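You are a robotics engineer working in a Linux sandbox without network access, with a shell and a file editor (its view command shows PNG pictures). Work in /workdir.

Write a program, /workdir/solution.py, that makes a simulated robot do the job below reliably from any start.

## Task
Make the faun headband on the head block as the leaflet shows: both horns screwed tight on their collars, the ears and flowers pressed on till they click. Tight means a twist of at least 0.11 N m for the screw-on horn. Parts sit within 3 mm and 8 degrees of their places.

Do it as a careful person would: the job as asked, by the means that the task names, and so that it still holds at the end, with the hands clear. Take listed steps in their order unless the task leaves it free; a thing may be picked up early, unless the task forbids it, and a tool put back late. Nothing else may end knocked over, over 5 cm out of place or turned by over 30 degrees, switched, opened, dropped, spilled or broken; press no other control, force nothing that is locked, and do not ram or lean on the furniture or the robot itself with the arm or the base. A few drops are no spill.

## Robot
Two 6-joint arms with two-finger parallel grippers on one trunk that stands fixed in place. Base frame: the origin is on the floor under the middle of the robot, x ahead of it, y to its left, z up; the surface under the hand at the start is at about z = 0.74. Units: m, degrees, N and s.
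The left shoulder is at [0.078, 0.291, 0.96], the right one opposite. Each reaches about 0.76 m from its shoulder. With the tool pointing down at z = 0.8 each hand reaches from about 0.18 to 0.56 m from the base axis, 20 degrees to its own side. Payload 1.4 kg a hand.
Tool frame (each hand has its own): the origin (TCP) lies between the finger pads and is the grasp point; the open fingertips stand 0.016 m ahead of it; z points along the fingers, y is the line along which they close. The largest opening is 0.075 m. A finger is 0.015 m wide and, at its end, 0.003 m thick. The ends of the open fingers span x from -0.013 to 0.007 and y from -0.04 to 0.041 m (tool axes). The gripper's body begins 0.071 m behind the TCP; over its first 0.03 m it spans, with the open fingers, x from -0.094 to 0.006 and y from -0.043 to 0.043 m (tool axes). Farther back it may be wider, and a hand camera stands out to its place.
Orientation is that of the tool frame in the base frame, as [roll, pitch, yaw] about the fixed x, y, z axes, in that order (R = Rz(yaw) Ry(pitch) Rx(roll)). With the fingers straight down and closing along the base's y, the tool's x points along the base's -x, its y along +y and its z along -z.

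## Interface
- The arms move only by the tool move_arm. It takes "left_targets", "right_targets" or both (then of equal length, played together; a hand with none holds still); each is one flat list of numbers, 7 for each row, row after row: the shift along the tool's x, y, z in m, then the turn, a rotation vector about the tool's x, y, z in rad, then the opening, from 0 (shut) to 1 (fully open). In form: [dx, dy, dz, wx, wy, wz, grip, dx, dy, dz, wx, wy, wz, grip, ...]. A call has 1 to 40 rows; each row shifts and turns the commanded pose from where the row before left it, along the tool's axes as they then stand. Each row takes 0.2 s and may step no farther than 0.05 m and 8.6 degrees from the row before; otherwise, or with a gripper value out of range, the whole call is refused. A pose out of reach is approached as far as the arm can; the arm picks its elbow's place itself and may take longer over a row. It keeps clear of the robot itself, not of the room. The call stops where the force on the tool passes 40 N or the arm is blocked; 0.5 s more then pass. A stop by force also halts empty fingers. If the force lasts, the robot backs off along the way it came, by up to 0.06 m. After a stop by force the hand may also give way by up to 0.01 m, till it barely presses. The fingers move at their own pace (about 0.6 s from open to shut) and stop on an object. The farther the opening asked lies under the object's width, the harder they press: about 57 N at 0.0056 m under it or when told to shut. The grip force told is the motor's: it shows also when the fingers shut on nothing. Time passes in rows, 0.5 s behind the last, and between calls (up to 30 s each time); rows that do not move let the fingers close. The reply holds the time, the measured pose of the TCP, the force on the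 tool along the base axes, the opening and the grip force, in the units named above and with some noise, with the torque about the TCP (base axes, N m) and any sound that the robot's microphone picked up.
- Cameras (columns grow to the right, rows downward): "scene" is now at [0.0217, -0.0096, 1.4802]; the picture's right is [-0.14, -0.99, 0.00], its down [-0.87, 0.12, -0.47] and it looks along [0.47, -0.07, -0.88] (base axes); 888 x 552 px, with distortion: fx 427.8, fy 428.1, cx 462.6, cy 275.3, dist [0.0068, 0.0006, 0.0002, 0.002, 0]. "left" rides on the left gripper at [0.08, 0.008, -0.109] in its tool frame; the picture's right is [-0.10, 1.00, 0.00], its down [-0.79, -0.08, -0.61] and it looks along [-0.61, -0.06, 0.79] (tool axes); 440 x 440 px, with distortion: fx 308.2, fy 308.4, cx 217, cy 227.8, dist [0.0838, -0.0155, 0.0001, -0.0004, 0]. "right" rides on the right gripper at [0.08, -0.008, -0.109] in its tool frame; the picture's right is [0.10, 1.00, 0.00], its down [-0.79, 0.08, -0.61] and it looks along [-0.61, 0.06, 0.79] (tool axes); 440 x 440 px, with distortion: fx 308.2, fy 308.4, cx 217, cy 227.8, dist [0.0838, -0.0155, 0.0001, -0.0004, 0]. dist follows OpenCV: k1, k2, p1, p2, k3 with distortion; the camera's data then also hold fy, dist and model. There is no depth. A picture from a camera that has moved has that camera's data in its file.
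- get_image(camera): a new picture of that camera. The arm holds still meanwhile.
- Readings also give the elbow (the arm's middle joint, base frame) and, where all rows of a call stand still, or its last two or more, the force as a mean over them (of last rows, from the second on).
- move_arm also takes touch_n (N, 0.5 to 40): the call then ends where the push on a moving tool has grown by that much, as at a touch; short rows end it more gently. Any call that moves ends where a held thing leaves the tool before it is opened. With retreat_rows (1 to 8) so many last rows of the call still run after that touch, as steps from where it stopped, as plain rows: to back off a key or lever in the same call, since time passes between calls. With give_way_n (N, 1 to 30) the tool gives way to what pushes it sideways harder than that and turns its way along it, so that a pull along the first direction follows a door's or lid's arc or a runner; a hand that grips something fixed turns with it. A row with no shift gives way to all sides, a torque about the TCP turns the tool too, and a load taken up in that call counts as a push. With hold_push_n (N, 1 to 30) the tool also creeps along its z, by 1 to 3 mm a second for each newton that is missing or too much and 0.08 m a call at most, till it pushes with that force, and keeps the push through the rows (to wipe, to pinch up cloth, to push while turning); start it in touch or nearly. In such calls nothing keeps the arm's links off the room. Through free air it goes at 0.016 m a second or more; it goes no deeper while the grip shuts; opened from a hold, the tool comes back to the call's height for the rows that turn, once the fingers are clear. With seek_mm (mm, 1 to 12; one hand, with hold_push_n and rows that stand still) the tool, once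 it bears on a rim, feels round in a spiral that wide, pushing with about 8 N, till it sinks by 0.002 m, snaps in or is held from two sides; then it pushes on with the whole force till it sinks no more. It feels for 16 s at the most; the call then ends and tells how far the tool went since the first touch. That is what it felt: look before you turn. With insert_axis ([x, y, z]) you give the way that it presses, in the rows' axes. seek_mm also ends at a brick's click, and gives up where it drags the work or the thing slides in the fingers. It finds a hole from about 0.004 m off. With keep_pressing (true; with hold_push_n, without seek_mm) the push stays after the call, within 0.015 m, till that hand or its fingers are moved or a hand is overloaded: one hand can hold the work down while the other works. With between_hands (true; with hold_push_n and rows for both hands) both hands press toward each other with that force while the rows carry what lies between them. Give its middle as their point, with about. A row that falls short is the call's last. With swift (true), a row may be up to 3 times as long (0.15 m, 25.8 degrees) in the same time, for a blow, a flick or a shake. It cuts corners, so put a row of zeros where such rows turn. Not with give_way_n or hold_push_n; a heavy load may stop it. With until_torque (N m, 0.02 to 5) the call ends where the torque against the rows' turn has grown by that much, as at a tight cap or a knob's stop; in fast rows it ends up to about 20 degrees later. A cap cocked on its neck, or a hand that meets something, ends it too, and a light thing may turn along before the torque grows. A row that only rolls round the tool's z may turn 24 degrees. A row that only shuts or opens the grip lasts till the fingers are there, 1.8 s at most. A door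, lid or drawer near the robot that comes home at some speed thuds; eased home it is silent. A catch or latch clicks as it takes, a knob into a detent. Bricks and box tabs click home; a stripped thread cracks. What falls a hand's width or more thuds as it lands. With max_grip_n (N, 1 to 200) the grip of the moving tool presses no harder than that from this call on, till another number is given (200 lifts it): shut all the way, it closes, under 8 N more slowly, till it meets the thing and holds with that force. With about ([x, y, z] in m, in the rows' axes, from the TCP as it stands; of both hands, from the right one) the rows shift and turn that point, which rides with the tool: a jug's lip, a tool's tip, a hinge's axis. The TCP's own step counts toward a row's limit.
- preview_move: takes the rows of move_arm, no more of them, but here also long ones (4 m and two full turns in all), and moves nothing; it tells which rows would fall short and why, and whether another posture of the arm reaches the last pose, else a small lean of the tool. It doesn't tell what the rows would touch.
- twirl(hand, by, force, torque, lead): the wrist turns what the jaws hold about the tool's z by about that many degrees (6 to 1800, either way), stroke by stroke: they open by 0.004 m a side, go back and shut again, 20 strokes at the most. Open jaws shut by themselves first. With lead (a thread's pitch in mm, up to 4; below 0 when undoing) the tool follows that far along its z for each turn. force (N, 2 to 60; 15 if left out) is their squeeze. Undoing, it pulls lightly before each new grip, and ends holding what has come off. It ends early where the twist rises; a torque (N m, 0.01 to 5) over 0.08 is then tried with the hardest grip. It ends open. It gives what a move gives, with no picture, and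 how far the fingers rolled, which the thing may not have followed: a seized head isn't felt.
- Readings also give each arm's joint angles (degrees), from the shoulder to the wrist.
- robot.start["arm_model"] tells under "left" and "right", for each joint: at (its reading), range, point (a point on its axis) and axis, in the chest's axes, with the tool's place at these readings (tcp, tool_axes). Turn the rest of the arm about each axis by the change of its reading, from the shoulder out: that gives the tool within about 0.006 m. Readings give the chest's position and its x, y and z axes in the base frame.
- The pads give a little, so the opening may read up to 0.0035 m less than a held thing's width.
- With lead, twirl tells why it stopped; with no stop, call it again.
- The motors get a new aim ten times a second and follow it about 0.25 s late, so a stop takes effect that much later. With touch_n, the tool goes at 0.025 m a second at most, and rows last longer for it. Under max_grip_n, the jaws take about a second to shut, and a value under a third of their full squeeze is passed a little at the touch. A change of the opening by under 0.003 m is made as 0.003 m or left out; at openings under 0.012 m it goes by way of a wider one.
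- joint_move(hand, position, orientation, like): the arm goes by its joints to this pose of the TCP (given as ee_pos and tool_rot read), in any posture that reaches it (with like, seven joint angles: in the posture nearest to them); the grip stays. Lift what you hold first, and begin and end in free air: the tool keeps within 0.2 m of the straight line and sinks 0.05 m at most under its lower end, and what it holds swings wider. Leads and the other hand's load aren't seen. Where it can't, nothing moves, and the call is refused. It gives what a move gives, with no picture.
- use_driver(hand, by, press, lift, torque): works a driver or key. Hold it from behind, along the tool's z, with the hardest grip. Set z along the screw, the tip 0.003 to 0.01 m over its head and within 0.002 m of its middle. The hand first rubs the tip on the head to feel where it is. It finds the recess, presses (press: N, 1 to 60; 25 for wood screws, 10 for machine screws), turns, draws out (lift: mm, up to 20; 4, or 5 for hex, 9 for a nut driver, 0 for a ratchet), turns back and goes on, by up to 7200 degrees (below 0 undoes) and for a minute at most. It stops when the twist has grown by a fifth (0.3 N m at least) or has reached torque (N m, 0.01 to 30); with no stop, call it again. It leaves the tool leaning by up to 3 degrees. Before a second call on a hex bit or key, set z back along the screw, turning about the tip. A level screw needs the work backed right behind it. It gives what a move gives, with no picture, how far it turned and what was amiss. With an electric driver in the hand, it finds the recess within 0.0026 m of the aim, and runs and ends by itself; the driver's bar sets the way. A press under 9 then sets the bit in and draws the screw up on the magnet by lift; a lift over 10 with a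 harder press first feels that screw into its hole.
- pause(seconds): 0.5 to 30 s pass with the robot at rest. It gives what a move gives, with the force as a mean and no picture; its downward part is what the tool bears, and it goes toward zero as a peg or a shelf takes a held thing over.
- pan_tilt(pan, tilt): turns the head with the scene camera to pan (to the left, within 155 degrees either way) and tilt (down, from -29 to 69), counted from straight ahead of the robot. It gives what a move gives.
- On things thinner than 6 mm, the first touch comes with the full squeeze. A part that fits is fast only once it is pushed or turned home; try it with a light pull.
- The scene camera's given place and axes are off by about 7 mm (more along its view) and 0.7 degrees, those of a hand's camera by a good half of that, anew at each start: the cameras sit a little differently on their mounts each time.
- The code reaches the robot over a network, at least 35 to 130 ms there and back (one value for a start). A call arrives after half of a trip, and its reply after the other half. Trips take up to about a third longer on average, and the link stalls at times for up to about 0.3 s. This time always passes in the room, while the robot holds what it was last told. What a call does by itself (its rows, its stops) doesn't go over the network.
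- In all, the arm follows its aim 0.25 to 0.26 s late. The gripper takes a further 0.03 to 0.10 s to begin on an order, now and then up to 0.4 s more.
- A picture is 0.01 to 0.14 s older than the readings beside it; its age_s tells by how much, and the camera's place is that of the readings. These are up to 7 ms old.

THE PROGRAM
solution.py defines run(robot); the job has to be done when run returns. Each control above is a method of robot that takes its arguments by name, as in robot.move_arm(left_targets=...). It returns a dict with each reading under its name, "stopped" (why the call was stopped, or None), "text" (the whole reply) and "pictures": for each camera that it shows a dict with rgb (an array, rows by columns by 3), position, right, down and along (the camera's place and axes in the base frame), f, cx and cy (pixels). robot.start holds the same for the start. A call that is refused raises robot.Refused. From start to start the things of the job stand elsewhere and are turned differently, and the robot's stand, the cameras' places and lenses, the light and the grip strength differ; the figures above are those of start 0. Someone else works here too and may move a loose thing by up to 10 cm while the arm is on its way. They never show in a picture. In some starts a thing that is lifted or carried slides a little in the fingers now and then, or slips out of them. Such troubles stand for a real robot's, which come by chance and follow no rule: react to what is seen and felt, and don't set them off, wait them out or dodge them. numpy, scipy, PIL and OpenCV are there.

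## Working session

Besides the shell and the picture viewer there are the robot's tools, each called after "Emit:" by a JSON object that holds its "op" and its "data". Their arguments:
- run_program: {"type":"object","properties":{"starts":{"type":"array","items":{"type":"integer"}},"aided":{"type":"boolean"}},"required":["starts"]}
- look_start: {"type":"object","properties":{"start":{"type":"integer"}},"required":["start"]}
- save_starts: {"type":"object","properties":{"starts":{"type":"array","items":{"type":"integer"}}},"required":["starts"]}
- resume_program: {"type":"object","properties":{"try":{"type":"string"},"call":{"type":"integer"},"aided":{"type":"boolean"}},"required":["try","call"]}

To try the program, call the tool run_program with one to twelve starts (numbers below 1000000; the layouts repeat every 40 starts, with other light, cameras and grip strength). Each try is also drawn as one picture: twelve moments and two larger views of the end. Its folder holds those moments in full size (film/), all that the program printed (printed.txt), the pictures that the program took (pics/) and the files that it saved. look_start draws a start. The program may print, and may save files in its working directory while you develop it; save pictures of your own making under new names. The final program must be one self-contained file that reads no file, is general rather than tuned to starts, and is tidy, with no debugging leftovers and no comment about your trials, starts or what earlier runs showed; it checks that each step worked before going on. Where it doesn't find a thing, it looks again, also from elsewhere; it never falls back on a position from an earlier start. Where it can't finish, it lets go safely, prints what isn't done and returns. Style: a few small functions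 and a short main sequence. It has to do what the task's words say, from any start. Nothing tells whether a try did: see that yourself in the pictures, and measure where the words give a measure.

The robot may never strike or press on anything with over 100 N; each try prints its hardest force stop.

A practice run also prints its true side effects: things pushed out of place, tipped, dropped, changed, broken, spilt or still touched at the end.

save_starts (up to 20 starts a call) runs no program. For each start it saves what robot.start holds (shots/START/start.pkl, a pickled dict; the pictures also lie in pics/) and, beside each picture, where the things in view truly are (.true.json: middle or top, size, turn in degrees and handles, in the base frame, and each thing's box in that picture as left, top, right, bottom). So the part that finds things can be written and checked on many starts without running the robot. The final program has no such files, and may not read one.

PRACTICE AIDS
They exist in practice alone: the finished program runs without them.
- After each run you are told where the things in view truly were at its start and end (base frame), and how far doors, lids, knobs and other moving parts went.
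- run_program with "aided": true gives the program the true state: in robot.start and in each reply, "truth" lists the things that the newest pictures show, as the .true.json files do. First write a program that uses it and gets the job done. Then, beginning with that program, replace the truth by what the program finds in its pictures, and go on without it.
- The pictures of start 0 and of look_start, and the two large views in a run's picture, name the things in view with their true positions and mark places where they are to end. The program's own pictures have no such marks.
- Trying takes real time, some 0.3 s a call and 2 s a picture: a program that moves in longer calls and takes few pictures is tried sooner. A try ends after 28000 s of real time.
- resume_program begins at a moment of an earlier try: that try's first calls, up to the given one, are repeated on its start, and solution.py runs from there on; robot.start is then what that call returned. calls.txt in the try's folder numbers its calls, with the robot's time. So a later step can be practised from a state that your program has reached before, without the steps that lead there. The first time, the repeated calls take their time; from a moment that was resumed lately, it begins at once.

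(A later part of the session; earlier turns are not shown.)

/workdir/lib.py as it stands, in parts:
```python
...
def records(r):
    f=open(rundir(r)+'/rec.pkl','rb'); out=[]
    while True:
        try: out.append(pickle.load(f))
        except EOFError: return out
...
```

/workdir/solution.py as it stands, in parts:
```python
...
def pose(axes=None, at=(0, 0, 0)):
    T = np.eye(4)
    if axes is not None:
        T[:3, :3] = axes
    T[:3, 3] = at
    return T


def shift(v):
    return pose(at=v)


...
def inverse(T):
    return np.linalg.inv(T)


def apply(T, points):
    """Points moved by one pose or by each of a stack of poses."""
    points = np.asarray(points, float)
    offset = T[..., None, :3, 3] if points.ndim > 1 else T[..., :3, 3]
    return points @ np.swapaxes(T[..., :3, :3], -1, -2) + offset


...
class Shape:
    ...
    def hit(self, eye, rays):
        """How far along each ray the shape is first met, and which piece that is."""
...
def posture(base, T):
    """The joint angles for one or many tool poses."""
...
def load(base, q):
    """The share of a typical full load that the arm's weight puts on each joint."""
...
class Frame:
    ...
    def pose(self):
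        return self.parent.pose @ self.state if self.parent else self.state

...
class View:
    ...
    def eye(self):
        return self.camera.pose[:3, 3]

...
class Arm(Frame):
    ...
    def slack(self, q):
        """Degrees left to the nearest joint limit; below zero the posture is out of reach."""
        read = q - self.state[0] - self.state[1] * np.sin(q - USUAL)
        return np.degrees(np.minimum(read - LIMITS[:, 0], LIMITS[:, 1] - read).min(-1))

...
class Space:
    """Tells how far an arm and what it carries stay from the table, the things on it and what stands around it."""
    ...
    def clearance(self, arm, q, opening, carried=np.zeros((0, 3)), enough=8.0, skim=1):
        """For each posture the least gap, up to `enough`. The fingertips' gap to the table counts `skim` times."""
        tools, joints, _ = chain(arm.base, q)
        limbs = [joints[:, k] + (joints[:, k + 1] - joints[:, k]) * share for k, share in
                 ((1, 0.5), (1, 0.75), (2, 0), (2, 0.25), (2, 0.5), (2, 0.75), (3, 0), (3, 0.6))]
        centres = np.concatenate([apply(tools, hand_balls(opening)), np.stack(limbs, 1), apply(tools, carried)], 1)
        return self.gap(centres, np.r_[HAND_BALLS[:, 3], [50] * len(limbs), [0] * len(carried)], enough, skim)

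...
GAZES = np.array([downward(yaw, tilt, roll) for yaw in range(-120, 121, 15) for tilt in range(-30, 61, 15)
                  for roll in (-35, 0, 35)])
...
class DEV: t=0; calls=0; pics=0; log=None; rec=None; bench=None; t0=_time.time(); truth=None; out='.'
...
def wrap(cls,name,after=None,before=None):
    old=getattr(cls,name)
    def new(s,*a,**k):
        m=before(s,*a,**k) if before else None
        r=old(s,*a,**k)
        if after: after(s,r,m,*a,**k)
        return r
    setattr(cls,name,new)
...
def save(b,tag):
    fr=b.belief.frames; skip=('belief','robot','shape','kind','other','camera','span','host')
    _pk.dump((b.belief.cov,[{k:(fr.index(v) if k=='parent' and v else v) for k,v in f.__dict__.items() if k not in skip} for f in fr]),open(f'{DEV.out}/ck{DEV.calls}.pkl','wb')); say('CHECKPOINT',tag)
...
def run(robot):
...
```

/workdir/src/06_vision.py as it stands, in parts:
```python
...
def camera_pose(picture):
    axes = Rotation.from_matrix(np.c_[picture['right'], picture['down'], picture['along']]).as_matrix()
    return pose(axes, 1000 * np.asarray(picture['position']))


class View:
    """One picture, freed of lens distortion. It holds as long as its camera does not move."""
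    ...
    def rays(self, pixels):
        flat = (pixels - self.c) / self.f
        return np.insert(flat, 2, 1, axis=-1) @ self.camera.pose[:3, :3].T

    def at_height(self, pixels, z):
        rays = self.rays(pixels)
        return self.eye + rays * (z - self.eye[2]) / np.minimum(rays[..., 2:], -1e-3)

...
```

```bash
cd /workdir && cut -c1-190 runs/017_start1/log.txt | grep -vE " pic|settle" | tr -s ' ' | awk '/CHECKPOINT right collar/{f=1} f'
```

```text
[ 334.6 c169] CHECKPOINT right collar
[ 345.4 c173] PLAN left ear 19.6 left w22 [-0.97 0.26 0. ] table | right w22 [-0.87 0.5 0. ] air | left w37 [ 0. -0.89 -0.46] seat
[ 363.7 c181] fingers left (0, 30) -> 20.9 26.6
[ 365.7 c183] GRABBED left ear left [-1.8 -1.2 0.7 -0.2 0.9 0.6]
[ 365.7 c183] PLAN left ear 18.09 left w22 [-0.96 0.27 0.03] table | right w22 [-0.87 0.5 0. ] air | left w37 [ 0. -0.89 -0.46] seat
[ 391.4 c193] PLAN left ear 13.65 right w22 [-0.87 0.5 0. ] air | left w37 [ 0. -0.89 -0.46] seat
[ 416.6 c202] fingers right (0, 30) -> 20.6 28.5
[ 418.6 c204] GRABBED left ear right [-1.6 -0.9 1.2 1.7 0.2 0.5]
[ 418.6 c204] PLAN left ear 12.05 right w22 [-0.86 0.52 0.03] air | left w37 [ 0. -0.89 -0.46] seat
[ 436.1 c208] PLAN left ear 6.44 left w37 [ 0. -0.89 -0.46] seat
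[ 452.2 c217] fingers left (0, 30) -> 33.8 29.9
[ 461.2 c221] GRABBED left ear left [-1.1 -1. 1.6 0.4 -0.4 -0.2]
[ 461.2 c221] PLAN left ear 5.26 left w37 [-0.03 -0.88 -0.48] seat
[ 477.4 c229] off [ 0.9 -0.1 -0. -1.4 0.1 14.6]
[ 484.1 c235] off [ 0.5 -0.1 -0.1 -0.5 0.2 13.3]
[ 487.4 c238] off [ 1. -0. -0.1 -0.6 0.2 3.3]
[ 487.4 c238] LOWER left ear None [ 1. -0. -0.1 -0.6 0.2 3.3] band [-0.1 0. 0.1 0.1 0.3 -0.2] head [0. 0.1 0. ]
[ 505.1 c245] fingers left (0,) -> 0.0 12.0
[ 513.4 c251] TEXT move_arm None ['heard: snap']
[ 513.4 c251] force [1.1, 1.8, 14.7]
[ 514.5 c252] force [0.0, 0.4, -0.1]
[ 514.5 c252] pushed [ -0.18 -2.5 -13.77] [-0.28 -0.6 -0.84] [-0.1 0.2 -0.1] 
[ 516.5 c253] force [-1.2, 3.5, 22.8]
[ 517.7 c254] force [-2.5, -0.3, -0.6]
[ 517.7 c254] pushed [ -0.29 -3.94 -21.64] [ 0.67 -0.38 -0.28] [-0.2 -0. 0. ] 
[ 519.7 c255] force [2.4, 3.7, 31.1]
[ 520.9 c256] force [2.0, -1.3, 0.5]
[ 520.9 c256] pushed [ -0.39 -5.37 -29.51] [-0.38 1.61 -0.61] [-0.1 0.1 -0.1] 
[ 522.9 c257] force [0.1, 6.3, 35.2]
[ 524.6 c258] force [-3.1, 1.2, -0.9]
[ 524.6 c258] pushed [ -0.44 -6.08 -33.45] [0.49 0.05 0.42] [-0.3 0. -0. ] 
[ 524.6 c258] PRESS left ear False [ 0.7 2.6 -0.3 -0.3 0.4 2.5] band [-0.1 0.1 0.3 0. 0.2 -0.2] head [-0. 0.2 0.1]
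[ 526.6 c259] POKE left ear False [ 0.7 2.6 -0.3 -0.3 0.4 2.5] band [-0.1 0.1 0.3 0. 0.2 -0.2] head [-0. 0.2 0.1]
[ 526.6 c261] MOUNT left ear None [ 2.8 1.4 1.6 -0.7 -0.3 0.9] band [-0.1 -0. 0. 0. 0.1 -0.1] head [-0.2 0.3 0.1]
[ 526.6 c261] CHECKPOINT left ear
[ 536.6 c265] PLAN right ear 20.35 right w37 [-0.87 0.44 -0.23] air | left w17 [ 0. -0.71 -0.71] air | right w37 [ 0. 0.89 -0.46] seat
[ 561.9 c276] fingers right (0, 30) -> 33.8 29.6
[ 563.8 c278] GRABBED right ear right [-1.2 1.4 0.2 -3. -2.6 1. ]
[ 563.8 c278] PLAN right ear 18.31 right w37 [-0.86 0.45 -0.24] air | left w17 [ 0. -0.71 -0.71] air | right w37 [ 0. 0.89 -0.46] seat
[ 588.7 c284] PLAN right ear 12.52 left w17 [ 0. -0.71 -0.71] air | right w37 [ 0. 0.89 -0.46] seat
[ 604.0 c291] fingers left (0, 30) -> 16.3 30.5
[ 613.8 c295] GRABBED right ear left [-0. -2.5 0.9 1.6 0.5 -3.9]
[ 613.8 c295] PLAN right ear 11.49 left w17 [-0.04 -0.71 -0.71] air | right w37 [ 0. 0.89 -0.46] seat
[ 631.5 c300] PLAN right ear 6.45 right w37 [ 0. 0.89 -0.46] seat
[ 645.1 c309] fingers right (0, 30) -> 33.8 29.2
[ 652.1 c313] GRABBED right ear right [-0.1 -1. 1.5 -0.6 -1.5 1.3]
[ 652.1 c313] PLAN right ear 5.32 right w37 [ 0.02 0.89 -0.46] seat
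[ 669.7 c321] off [ 0.1 -0.1 -0.4 2.4 -0.5 14.9]
[ 673.6 c325] off [ 0.4 -0.8 0.1 -0.4 0.1 12.8]
[ 676.7 c328] off [ 1.3 -0.3 -1. 0.3 -0.4 4.1]
[ 676.7 c328] LOWER right ear None [ 1.3 -0.3 -1. 0.3 -0.4 4.1] band [-0. 0.1 -0.1 0. 0.3 -0.2] head [-0. 0.2 0. ]
[ 697.3 c335] fingers right (0,) -> 0.0 12.6
[ 705.1 c341] TEXT move_arm None ['heard: snap']
[ 705.1 c341] force [-1.0, -3.8, 13.4]
[ 706.3 c342] force [-2.8, -2.1, -1.3]
[ 706.3 c342] pushed [ -0.16 2.52 -13.77] [-0.09 0.4 -0.98] [-0.1 0. 0.1] 
[ 708.3 c343] force [-0.9, -4.1, 22.7]
[ 709.5 c344] force [-1.8, -0.4, -0.8]
[ 709.5 c344] pushed [ -0.25 3.96 -21.64] [ 0.65 -0.17 -0.04] [-0. -0. -0.] 
[ 711.5 c345] force [1.4, -6.6, 30.2]
[ 712.7 c346] force [-1.5, -1.7, 0.4]
[ 712.7 c346] pushed [ -0.34 5.4 -29.51] [ 0.19 -0.24 -0.21] [-0. 0.1 -0.1] 
[ 714.6 c347] force [0.5, -6.6, 35.0]
[ 715.8 c348] force [-1.8, -0.9, -1.8]
[ 715.8 c348] pushed [ -0.39 6.13 -33.44] [0.09 0.7 0.36] [ 0. -0.1 0.1] 
[ 715.8 c348] PRESS right ear False [ 0.9 0.2 -1.3 -0.1 -0.3 1.8] band [-0.1 0. -0.1 0.1 0.5 -0.2] head [-0. 0.2 -0.1]
[ 717.8 c349] POKE right ear False [ 0.9 0.2 -1.3 -0.1 -0.3 1.8] band [-0.1 0. -0.1 0.1 0.5 -0.2] head [-0. 0.2 -0.1]
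[ 717.8 c351] MOUNT right ear None [ 1.2 0.1 -1.3 -0.8 0.1 1.3] band [-0.1 0. 0.2 0.2 0.5 -0.2] head [ 0.1 0.1 -0.1]
[ 717.8 c351] CHECKPOINT right ear
[ 726.2 c355] PLAN left pink rose 2.42 left w27 [ 0.13 0.48 -0.87] seat
[ 742.0 c366] fingers left (0, 30) -> 26.4 29.5
[ 744.0 c368] GRABBED left pink rose left [ 1.8 0.2 0.9 -0.1 0.7 0.5]
[ 744.0 c368] PLAN left pink rose 1.31 left w27 [ 0.14 0.45 -0.88] seat
[ 762.8 c376] off [ 0.1 0.1 -134.5 -0.5 -0.2 13.2]
[ 766.8 c380] off [ 0.4 -0.2 -134.5 -0.3 0.1 10.5]
[ 770.1 c383] off [ -0.1 -0.3 -134.9 0.1 -0.2 5. ]
[ 770.1 c383] LOWER left pink rose None [ -0.1 -0.3 -134.9 0.1 -0.2 5. ] band [-0.1 -0. 0.3 0.1 0.5 -0.1] head [ 0.1 -0.1 0. ]
[ 773.6 c384] TEXT move_arm None ['heard: snap']
[ 773.6 c384] force [-1.0, -2.0, 14.0]
[ 774.8 c385] force [0.0, 0.2, 0.3]
[ 774.8 c385] pushed [ 3.52 -0.01 -13.55] [ 0.07 0.64 -4.73] [0.4 0.2 0. ] 
[ 776.8 c386] force [-5.2, -0.4, 22.5]
[ 778.0 c387] force [-1.4, 1.5, -2.3]
[ 778.0 c387] pushed [ 5.53 -0.02 -21.29] [ 0.48 -0.24 0.09] [-0.2 -0.2 0. ] 
[ 780.0 c388] force [-7.3, -2.3, 29.2]
[ 781.1 c389] force [-2.5, 2.0, -2.2]
[ 781.1 c389] pushed [ 7.55 -0.02 -29.04] [ 0.34 -0.01 -0.04] [-0.1 0. 0. ] 
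[ 783.1 c390] force [-6.1, -1.8, 34.5]
[ 784.3 c391] force [-2.8, 1.5, -3.5]
[ 784.3 c391] pushed [ 8.55 -0.02 -32.91] [0.13 0.27 0.16] [-0.1 -0.1 -0. ] 
[ 784.3 c391] PRESS left pink rose False [ -0.2 -0.4 -134.8 1.2 0.5 0.5] band [-0.1 -0. 0.3 0.1 0.5 -0.1] head [ 0.1 -0.1 0. ]
[ 787.7 c395] MOUNT left pink rose None [ 0.3 0.5 -135.4 0.3 -0. 0.3] band [-0.1 -0.1 -0.1 0.1 0.3 -0.1] head [-0.2 -0. 0. ]
[ 787.7 c395] CHECKPOINT left pink rose
[ 792.4 c397] spot right pink rose False [ 243. -125. 751.] tilt 2.0
[ 792.4 c397] Traceback (most recent call last):
 File "solution.py", line 1665, in run
 b.mount(p); save(b,p.name)
 ~~~~~~~^^^
 File "solution.py", line 1589, in new
 r=old(s,*a,**k)
 File "solution.py", line 1533, in mount
 arm, seat = self.bring(part)
 ~~~~~~~~~~^^^^^^
 File "solution.py", line 1396, in bring
 self.inspect(part)
 ~~~~~~~~~~~~^^^^^^
 File "solution.py", line 1345, in inspect
 raise Trouble('it is not where it was')
<run_path>.Trouble: it is not where it was
```

View /workdir/runs/017_start1/film.png

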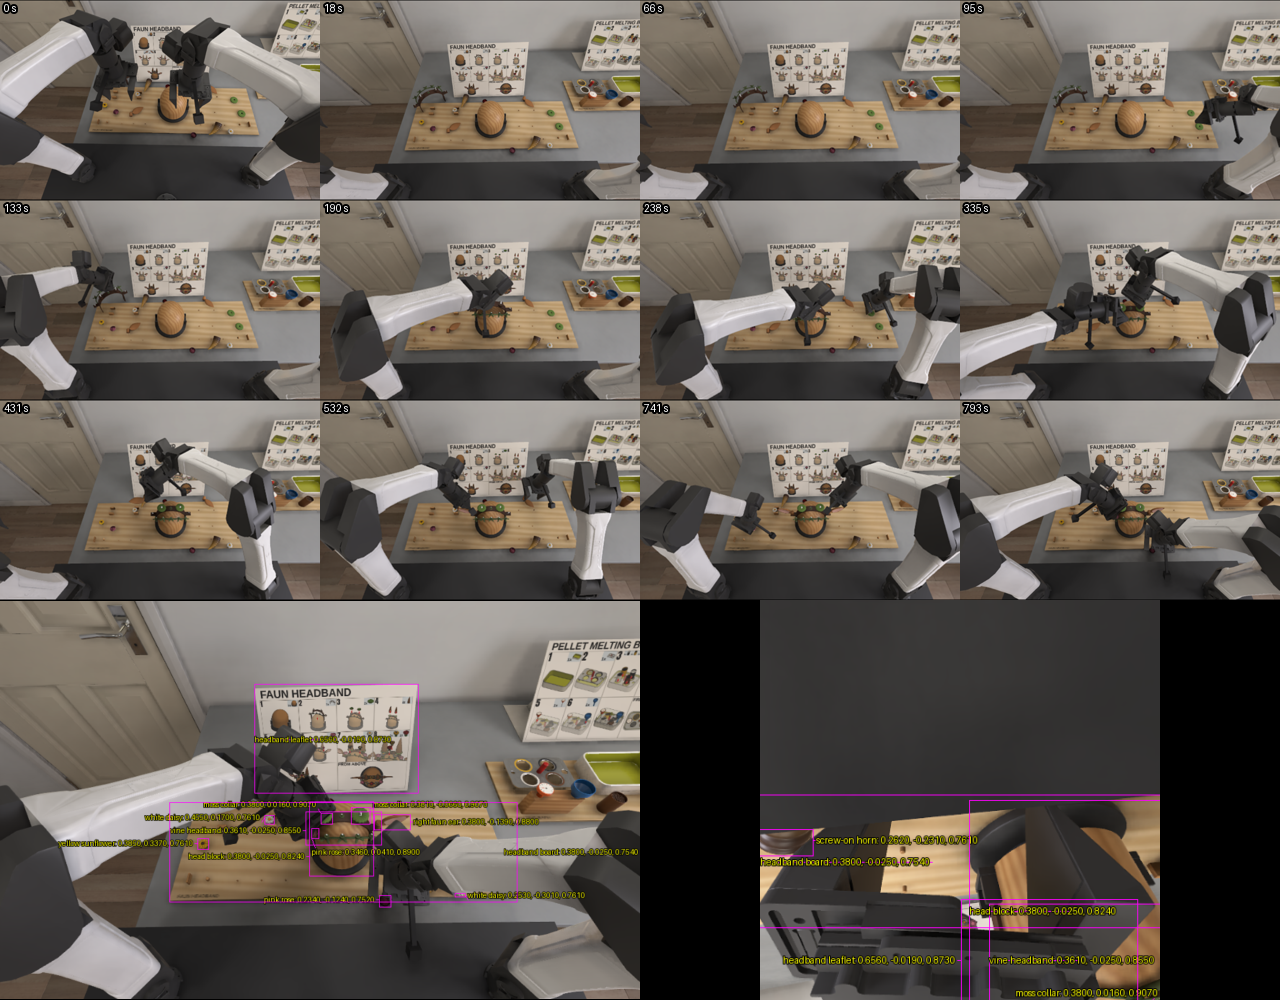

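```bash
cd /workdir && cat om.py lib.py ed.py; tail -22 runs/017_start1/log.txt | head -6 | cut -c1-250; ls runs/017_start1 | tail -22
```

```text
import sys,cv2,glob,os,numpy as np
from mont import mont
# om.py run cols size ids ; CROP=x,y,half in the 880 px picture
d=sorted(glob.glob('/workdir/runs/%s*'%sys.argv[1]),key=len)[0] if sys.argv[1]!='v' else '/workdir/v'; cols=int(sys.argv[2]); n=int(sys.argv[3]); ims=[]
for a in sys.argv[4:]:
    a,*c=a.split(':'); c=c[0] if c else os.environ.get('CROP')
    lo,hi=a.split('-') if '-' in a else (a,a)
    for k in range(int(lo),int(hi)+1):
        for f in sorted(glob.glob(f'{d}/o{k:03d}*.jpg')):
            i=cv2.imread(f)
            if c: x,y,h=map(int,c.split(',')); i=np.pad(i,((h,h),(h,h),(0,0)))[y:y+2*h,x:x+2*h]
            s=n/max(i.shape[:2]); i=cv2.resize(i,None,fx=s,fy=s,interpolation=cv2.INTER_AREA if s<1 else cv2.INTER_CUBIC)
            cv2.putText(i,os.path.basename(f)[1:-4],(4,16),0,0.55,(0,0,255),2); ims.append(i)
mont(ims,cols)
import glob,pickle,sys,time,os
exec(''.join(open(f).read() for f in sorted(glob.glob('/workdir/src/*.py')))+open('/workdir/devtail.py').read())
DEV.out='/workdir/v'
def rundir(r): return sorted(glob.glob('/workdir/runs/%s*'%r),key=len)[0]
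def records(r):
    f=open(rundir(r)+'/rec.pkl','rb'); out=[]
    while True:
        try: out.append(pickle.load(f))
        except EOFError: return out
class Replay:
    Refused=RuntimeError
    def __init__(s,r,first=0): s.rec=records(r); s.start=s.rec[0]; s.k=first
    def __getattr__(s,name):
        def f(**kw):
            s.k+=1; n,k,r=s.rec[s.k]; assert n==name,(s.k,n,name); return r
        return f
import glob
def sub(f,a,b):
    f=glob.glob('/workdir/src/%s*'%f)[0] if f[:2].isdigit() else '/workdir/'+f
    s=open(f).read(); assert s.count(a)==1,(f,s.count(a),a); open(f,'w').write(s.replace(a,b))
def between(f,a,b,new):
    f=glob.glob('/workdir/src/%s*'%f)[0] if f[:2].isdigit() else '/workdir/'+f
    s=open(f).read(); assert s.count(a)==1,(f,s.count(a),a); i=s.index(a); j=s.index(b,i+1) if b else len(s); open(f,'w').write(s[:i]+new+s[j:])
[ 787.7 c394]  pic143 left fix [ 0.   0.   0.   0.1 -0.3  0.1] head:0.90 board:0.93 headband:0.88 Lcollar:0.92 Rcollar:0.94 Lear:0.86 Lpink rose:0.91 Rpink rose:0.94
[ 787.7 c395]  pic144 right fix [-0. -0. -0.  0.  0.  0.] head:0.97 board:0.96 headband:0.87 Lcollar:0.98 Lear:0.97 Lpink rose:0.90
[ 787.7 c395] MOUNT left pink rose None [   0.3    0.5 -135.4    0.3   -0.     0.3] band [-0.1 -0.1 -0.1  0.1  0.3 -0.1] head [-0.2 -0.   0. ]
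[ 787.7 c395] CHECKPOINT left pink rose
[ 792.4 c397]  pic145 right fix [ 0.  0. -0.  0. -0.  0.] head:0.34 board:0.07 Rhorn:0.15 Rpink rose:0.00
[ 792.4 c397]  spot right pink rose False [ 243. -125.  751.] tilt 2.0
o130.jpg
o131.jpg
o132.jpg
o133.jpg
o134.jpg
o135.jpg
o136.jpg
o137.jpg
o138.jpg
o139.jpg
o140.jpg
o141.jpg
o142.jpg
o143.jpg
o144.jpg
o145.jpg
o145s.jpg
pics
printed.txt
rec.pkl
solution.py
tones.pkl
```

```bash
cd /workdir && python om.py 017_start1 3 440 143 144 145 && python - <<'E'
exec(open('lib.py').read())
r=records('017_start1')
for n,k,x in r[-3:]:
    print(n, {a:(len(b) if hasattr(b,'__len__') else b) for a,b in k.items()}); print(x['text'][:900])
E
```

```text
get_image {'camera': 5}
taken
move_arm {'right_targets': 77}
t: 792.4
left_ee_pos: [0.3407, 0.065, 0.9266]
left_tool_rot: [-176.6, 26.1, 119.3]
left_ft_force: [0.6, -1.7, 0.4]
left_wrist_torque: [0.02, 0.01, 0.02]
left_width: 0.0384
left_finger_force: 0.0
left_joint angles: [36.4, 9.8, 0.0, 107.0, 40.5, 76.4, -22.4]
left_elbow: [0.1119, 0.262, 1.2199]
right_ee_pos: [0.2203, -0.1303, 0.8028]
right_tool_rot: [170.9, 9.5, 175.5]
right_ft_force: [-0.4, 0.0, -1.2]
right_wrist_torque: [0.01, -0.03, -0.05]
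right_width: 0.0744
right_finger_force: 0.2
right_joint angles: [39.2, 2.5, 0.0, 146.7, 17.7, 89.9, 42.9]
right_elbow: [0.084, -0.2799, 1.2241]
right joints allow a turn about the tool's z of: [30.0, -40.0]
chest position: [0.0001, 0.0, 0.96]
chest axes: [[1.0, 0.0, 0.0], [0.0, 1.0, 0.0], [0.0, 0.0, 1.0]]
head pan, tilt: [0.1, 56.0]
get_image {'camera': 5}
taken
```

View /workdir/v/m.png

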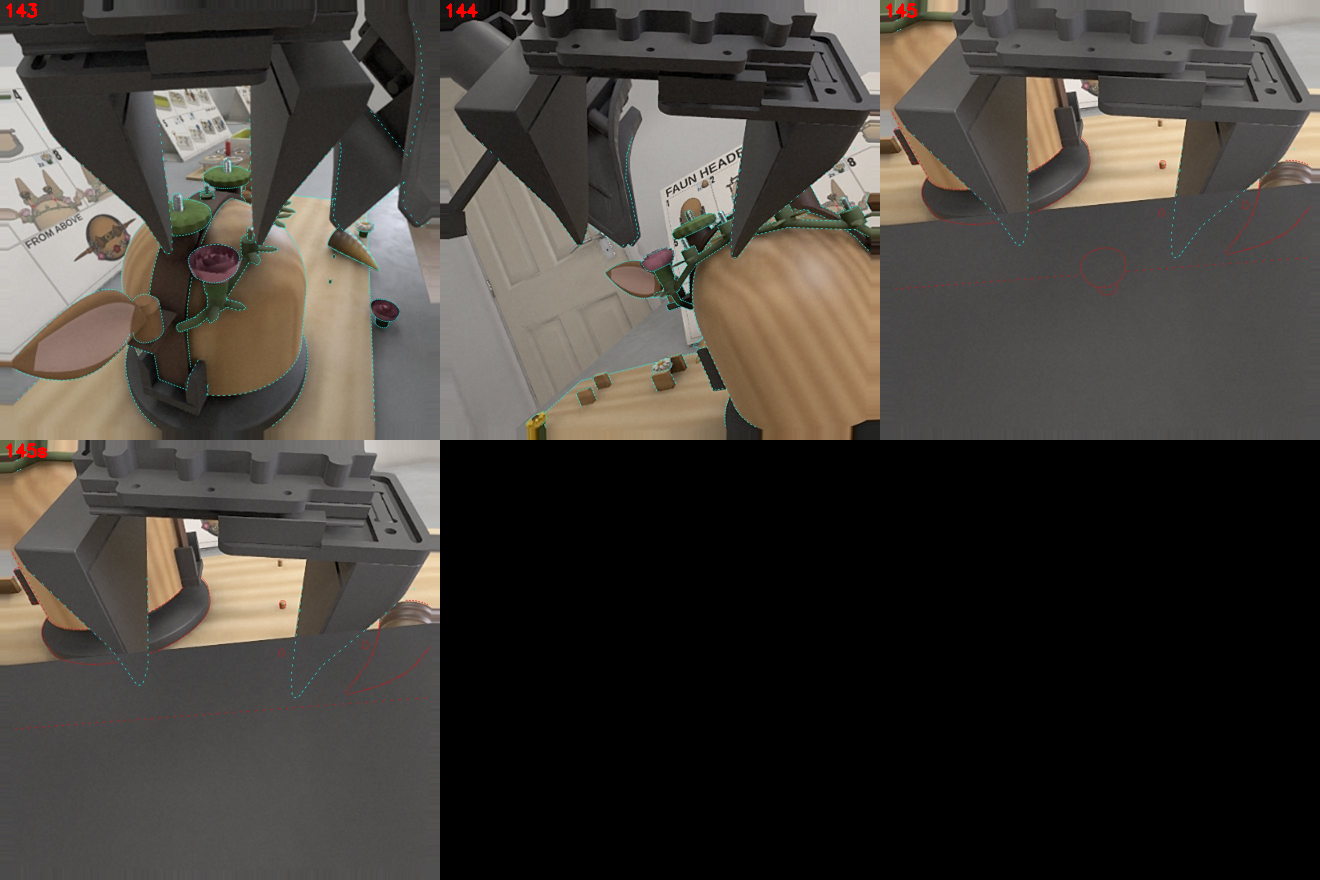

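```bash
cd /workdir && python - <<'E'
exec(open('lib.py').read())
r=records('017_start1')
p=r[-1][2]['pictures']['right']
s=[x for n,k,x in r[1:] if n=='get_image' and 'scene' in x['pictures']][0]['pictures']['scene']
cv2.imwrite('v/a.png',s['rgb'][:,:,::-1])
class C: tint=0
def plane(p,cols,lo,hi,sign):
    c=C(); c.pose=camera_pose(p); v=View(p,c); pts=[]
    for u in cols:
        g=v.rgb[lo:hi,u-2:u+3].mean((1,2)); d=sign*np.gradient(g); pts.append((u,lo+d.argmax()))
    print(pts)
    R=v.rays(np.array(pts,float)); n=np.linalg.svd(R)[2][-1]; return n,n@v.eye,v
n1,d1,v1=plane(p,[150,200,400],200,280,1)
n2,d2,v2=plane(s,[300,400,500,600],425,470,-1)
print(v1.eye,v2.eye)
for y in (-200,-130,0,200):
    print(np.linalg.solve([n1,n2,[0,1,0]],[d1,d2,y]))
print(v2.at_height(np.array([[190,440.],[740,440]]),860))
E
```

```text
[(150, np.int64(242)), (200, np.int64(237)), (400, np.int64(217))]
[(300, np.int64(450)), (400, np.int64(448)), (500, np.int64(447)), (600, np.int64(445))]
[ 124.6 -147.1  893.5] [  29.6    0.1 1487.6]
[ 161.17 -200.    864.25]
[ 160.31 -130.    862.94]
[158.71   0.   860.5 ]
[156.26 200.   856.75]
[[ 168.27  390.8   860.  ]
 [ 169.09 -397.19  860.  ]]
```

View /workdir/v/a.png

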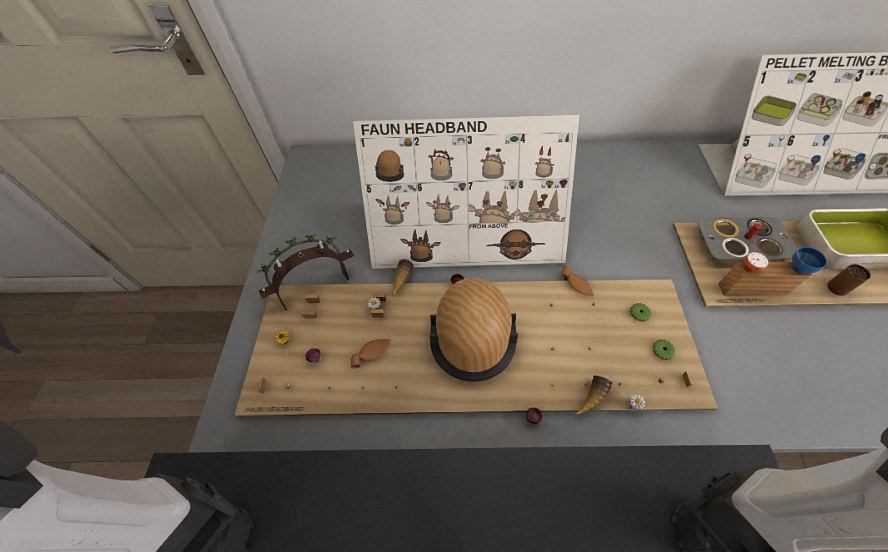

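```bash
cd /workdir && cat > rp.py <<'E'
# replay a run with its own code; leaves bench b at the point where the records end
import glob,pickle,sys,time,os
def rundir(r): return sorted(glob.glob('/workdir/runs/%s*'%r),key=len)[0]
def records(r):
    f=open(rundir(r)+'/rec.pkl','rb'); out=[]
    while True:
        try: out.append(pickle.load(f))
        except EOFError: return out
class Stop(BaseException): pass
class Replay:
    Refused=RuntimeError
    def __init__(s,r,last): s.rec=records(r); s.start=s.rec[0]; s.k=0; s.last=min(last,len(s.rec)-1)
    def __getattr__(s,name):
        def f(**kw):
            if s.k>=s.last: raise Stop()
            s.k+=1; n,k,r=s.rec[s.k]; assert n==name,(s.k,n,name)
            if isinstance(r,str): raise RuntimeError(r)
            return r
        return f
def replay(r,last=10**9):
    os.chdir('/workdir/v'); exec(open(rundir(r)+'/solution.py').read(),globals())
    wrap(Bench,'__init__',lambda s,*a:setattr(DEV,'bench',s))
    try: run(Replay(r,last))
    except Stop: pass
    os.chdir('/workdir'); DEV.out='/workdir/v'
    return DEV.bench
E
time python - <<'E'
exec(open('rp.py').read())
b=replay('017_start0'); save(b,'x')
import resource; print(resource.getrusage(0).ru_maxrss/1e3)
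part=b.parts[5]; arm=b.arms[1]; print(np.degrees(arm.q),np.degrees(arm.other.q))
target=apply(part.host.pose@part.seat,part.stem*Z); a=arm.other
tools = np.concatenate([shift(target) @ GAZES @ shift(-apply(a.camera.state, (0, -0.2 * far, far))) for far in (190,240,300)])
q = posture(a.base, tools); ok=a.slack(q)>8; print(ok.sum())
tools,q=tools[ok],q[ok]
c=Space(b.board.pose,b.solids(a)).clearance(a,q,75,enough=25); print((c>=25).sum(),(c>10).sum())
solids=b.solids(a,part)
for k in np.flatnonzero(c>=25):
    ray=apply(tools[k],a.camera.state[:3,3])-target; eye=target+ray; sight=np.r_[np.eye(3), -np.eye(3)] * 6 - ray
    h=np.array([shape.hit(apply(inverse(T), eye), sight @ T[:3, :3])[0] for shape, T in solids])
    if k%10==0: print(ray,h.min(0),h.argmin(0))
E
```

```text
ring>", line 1422, in lower
  File "<string>", line 1131, in peer
Trouble: no hand has a free sight

78.77613615989685 111.270253057 85
254.144
[ 59.69  57.36  73.82 -14.82  71.21 -38.01] [54.61  0.03 89.68 74.79 -0.28 -0.37]
310
0 7
real	1m19.471s
user	1m49.649s
sys	0m1.849s
```

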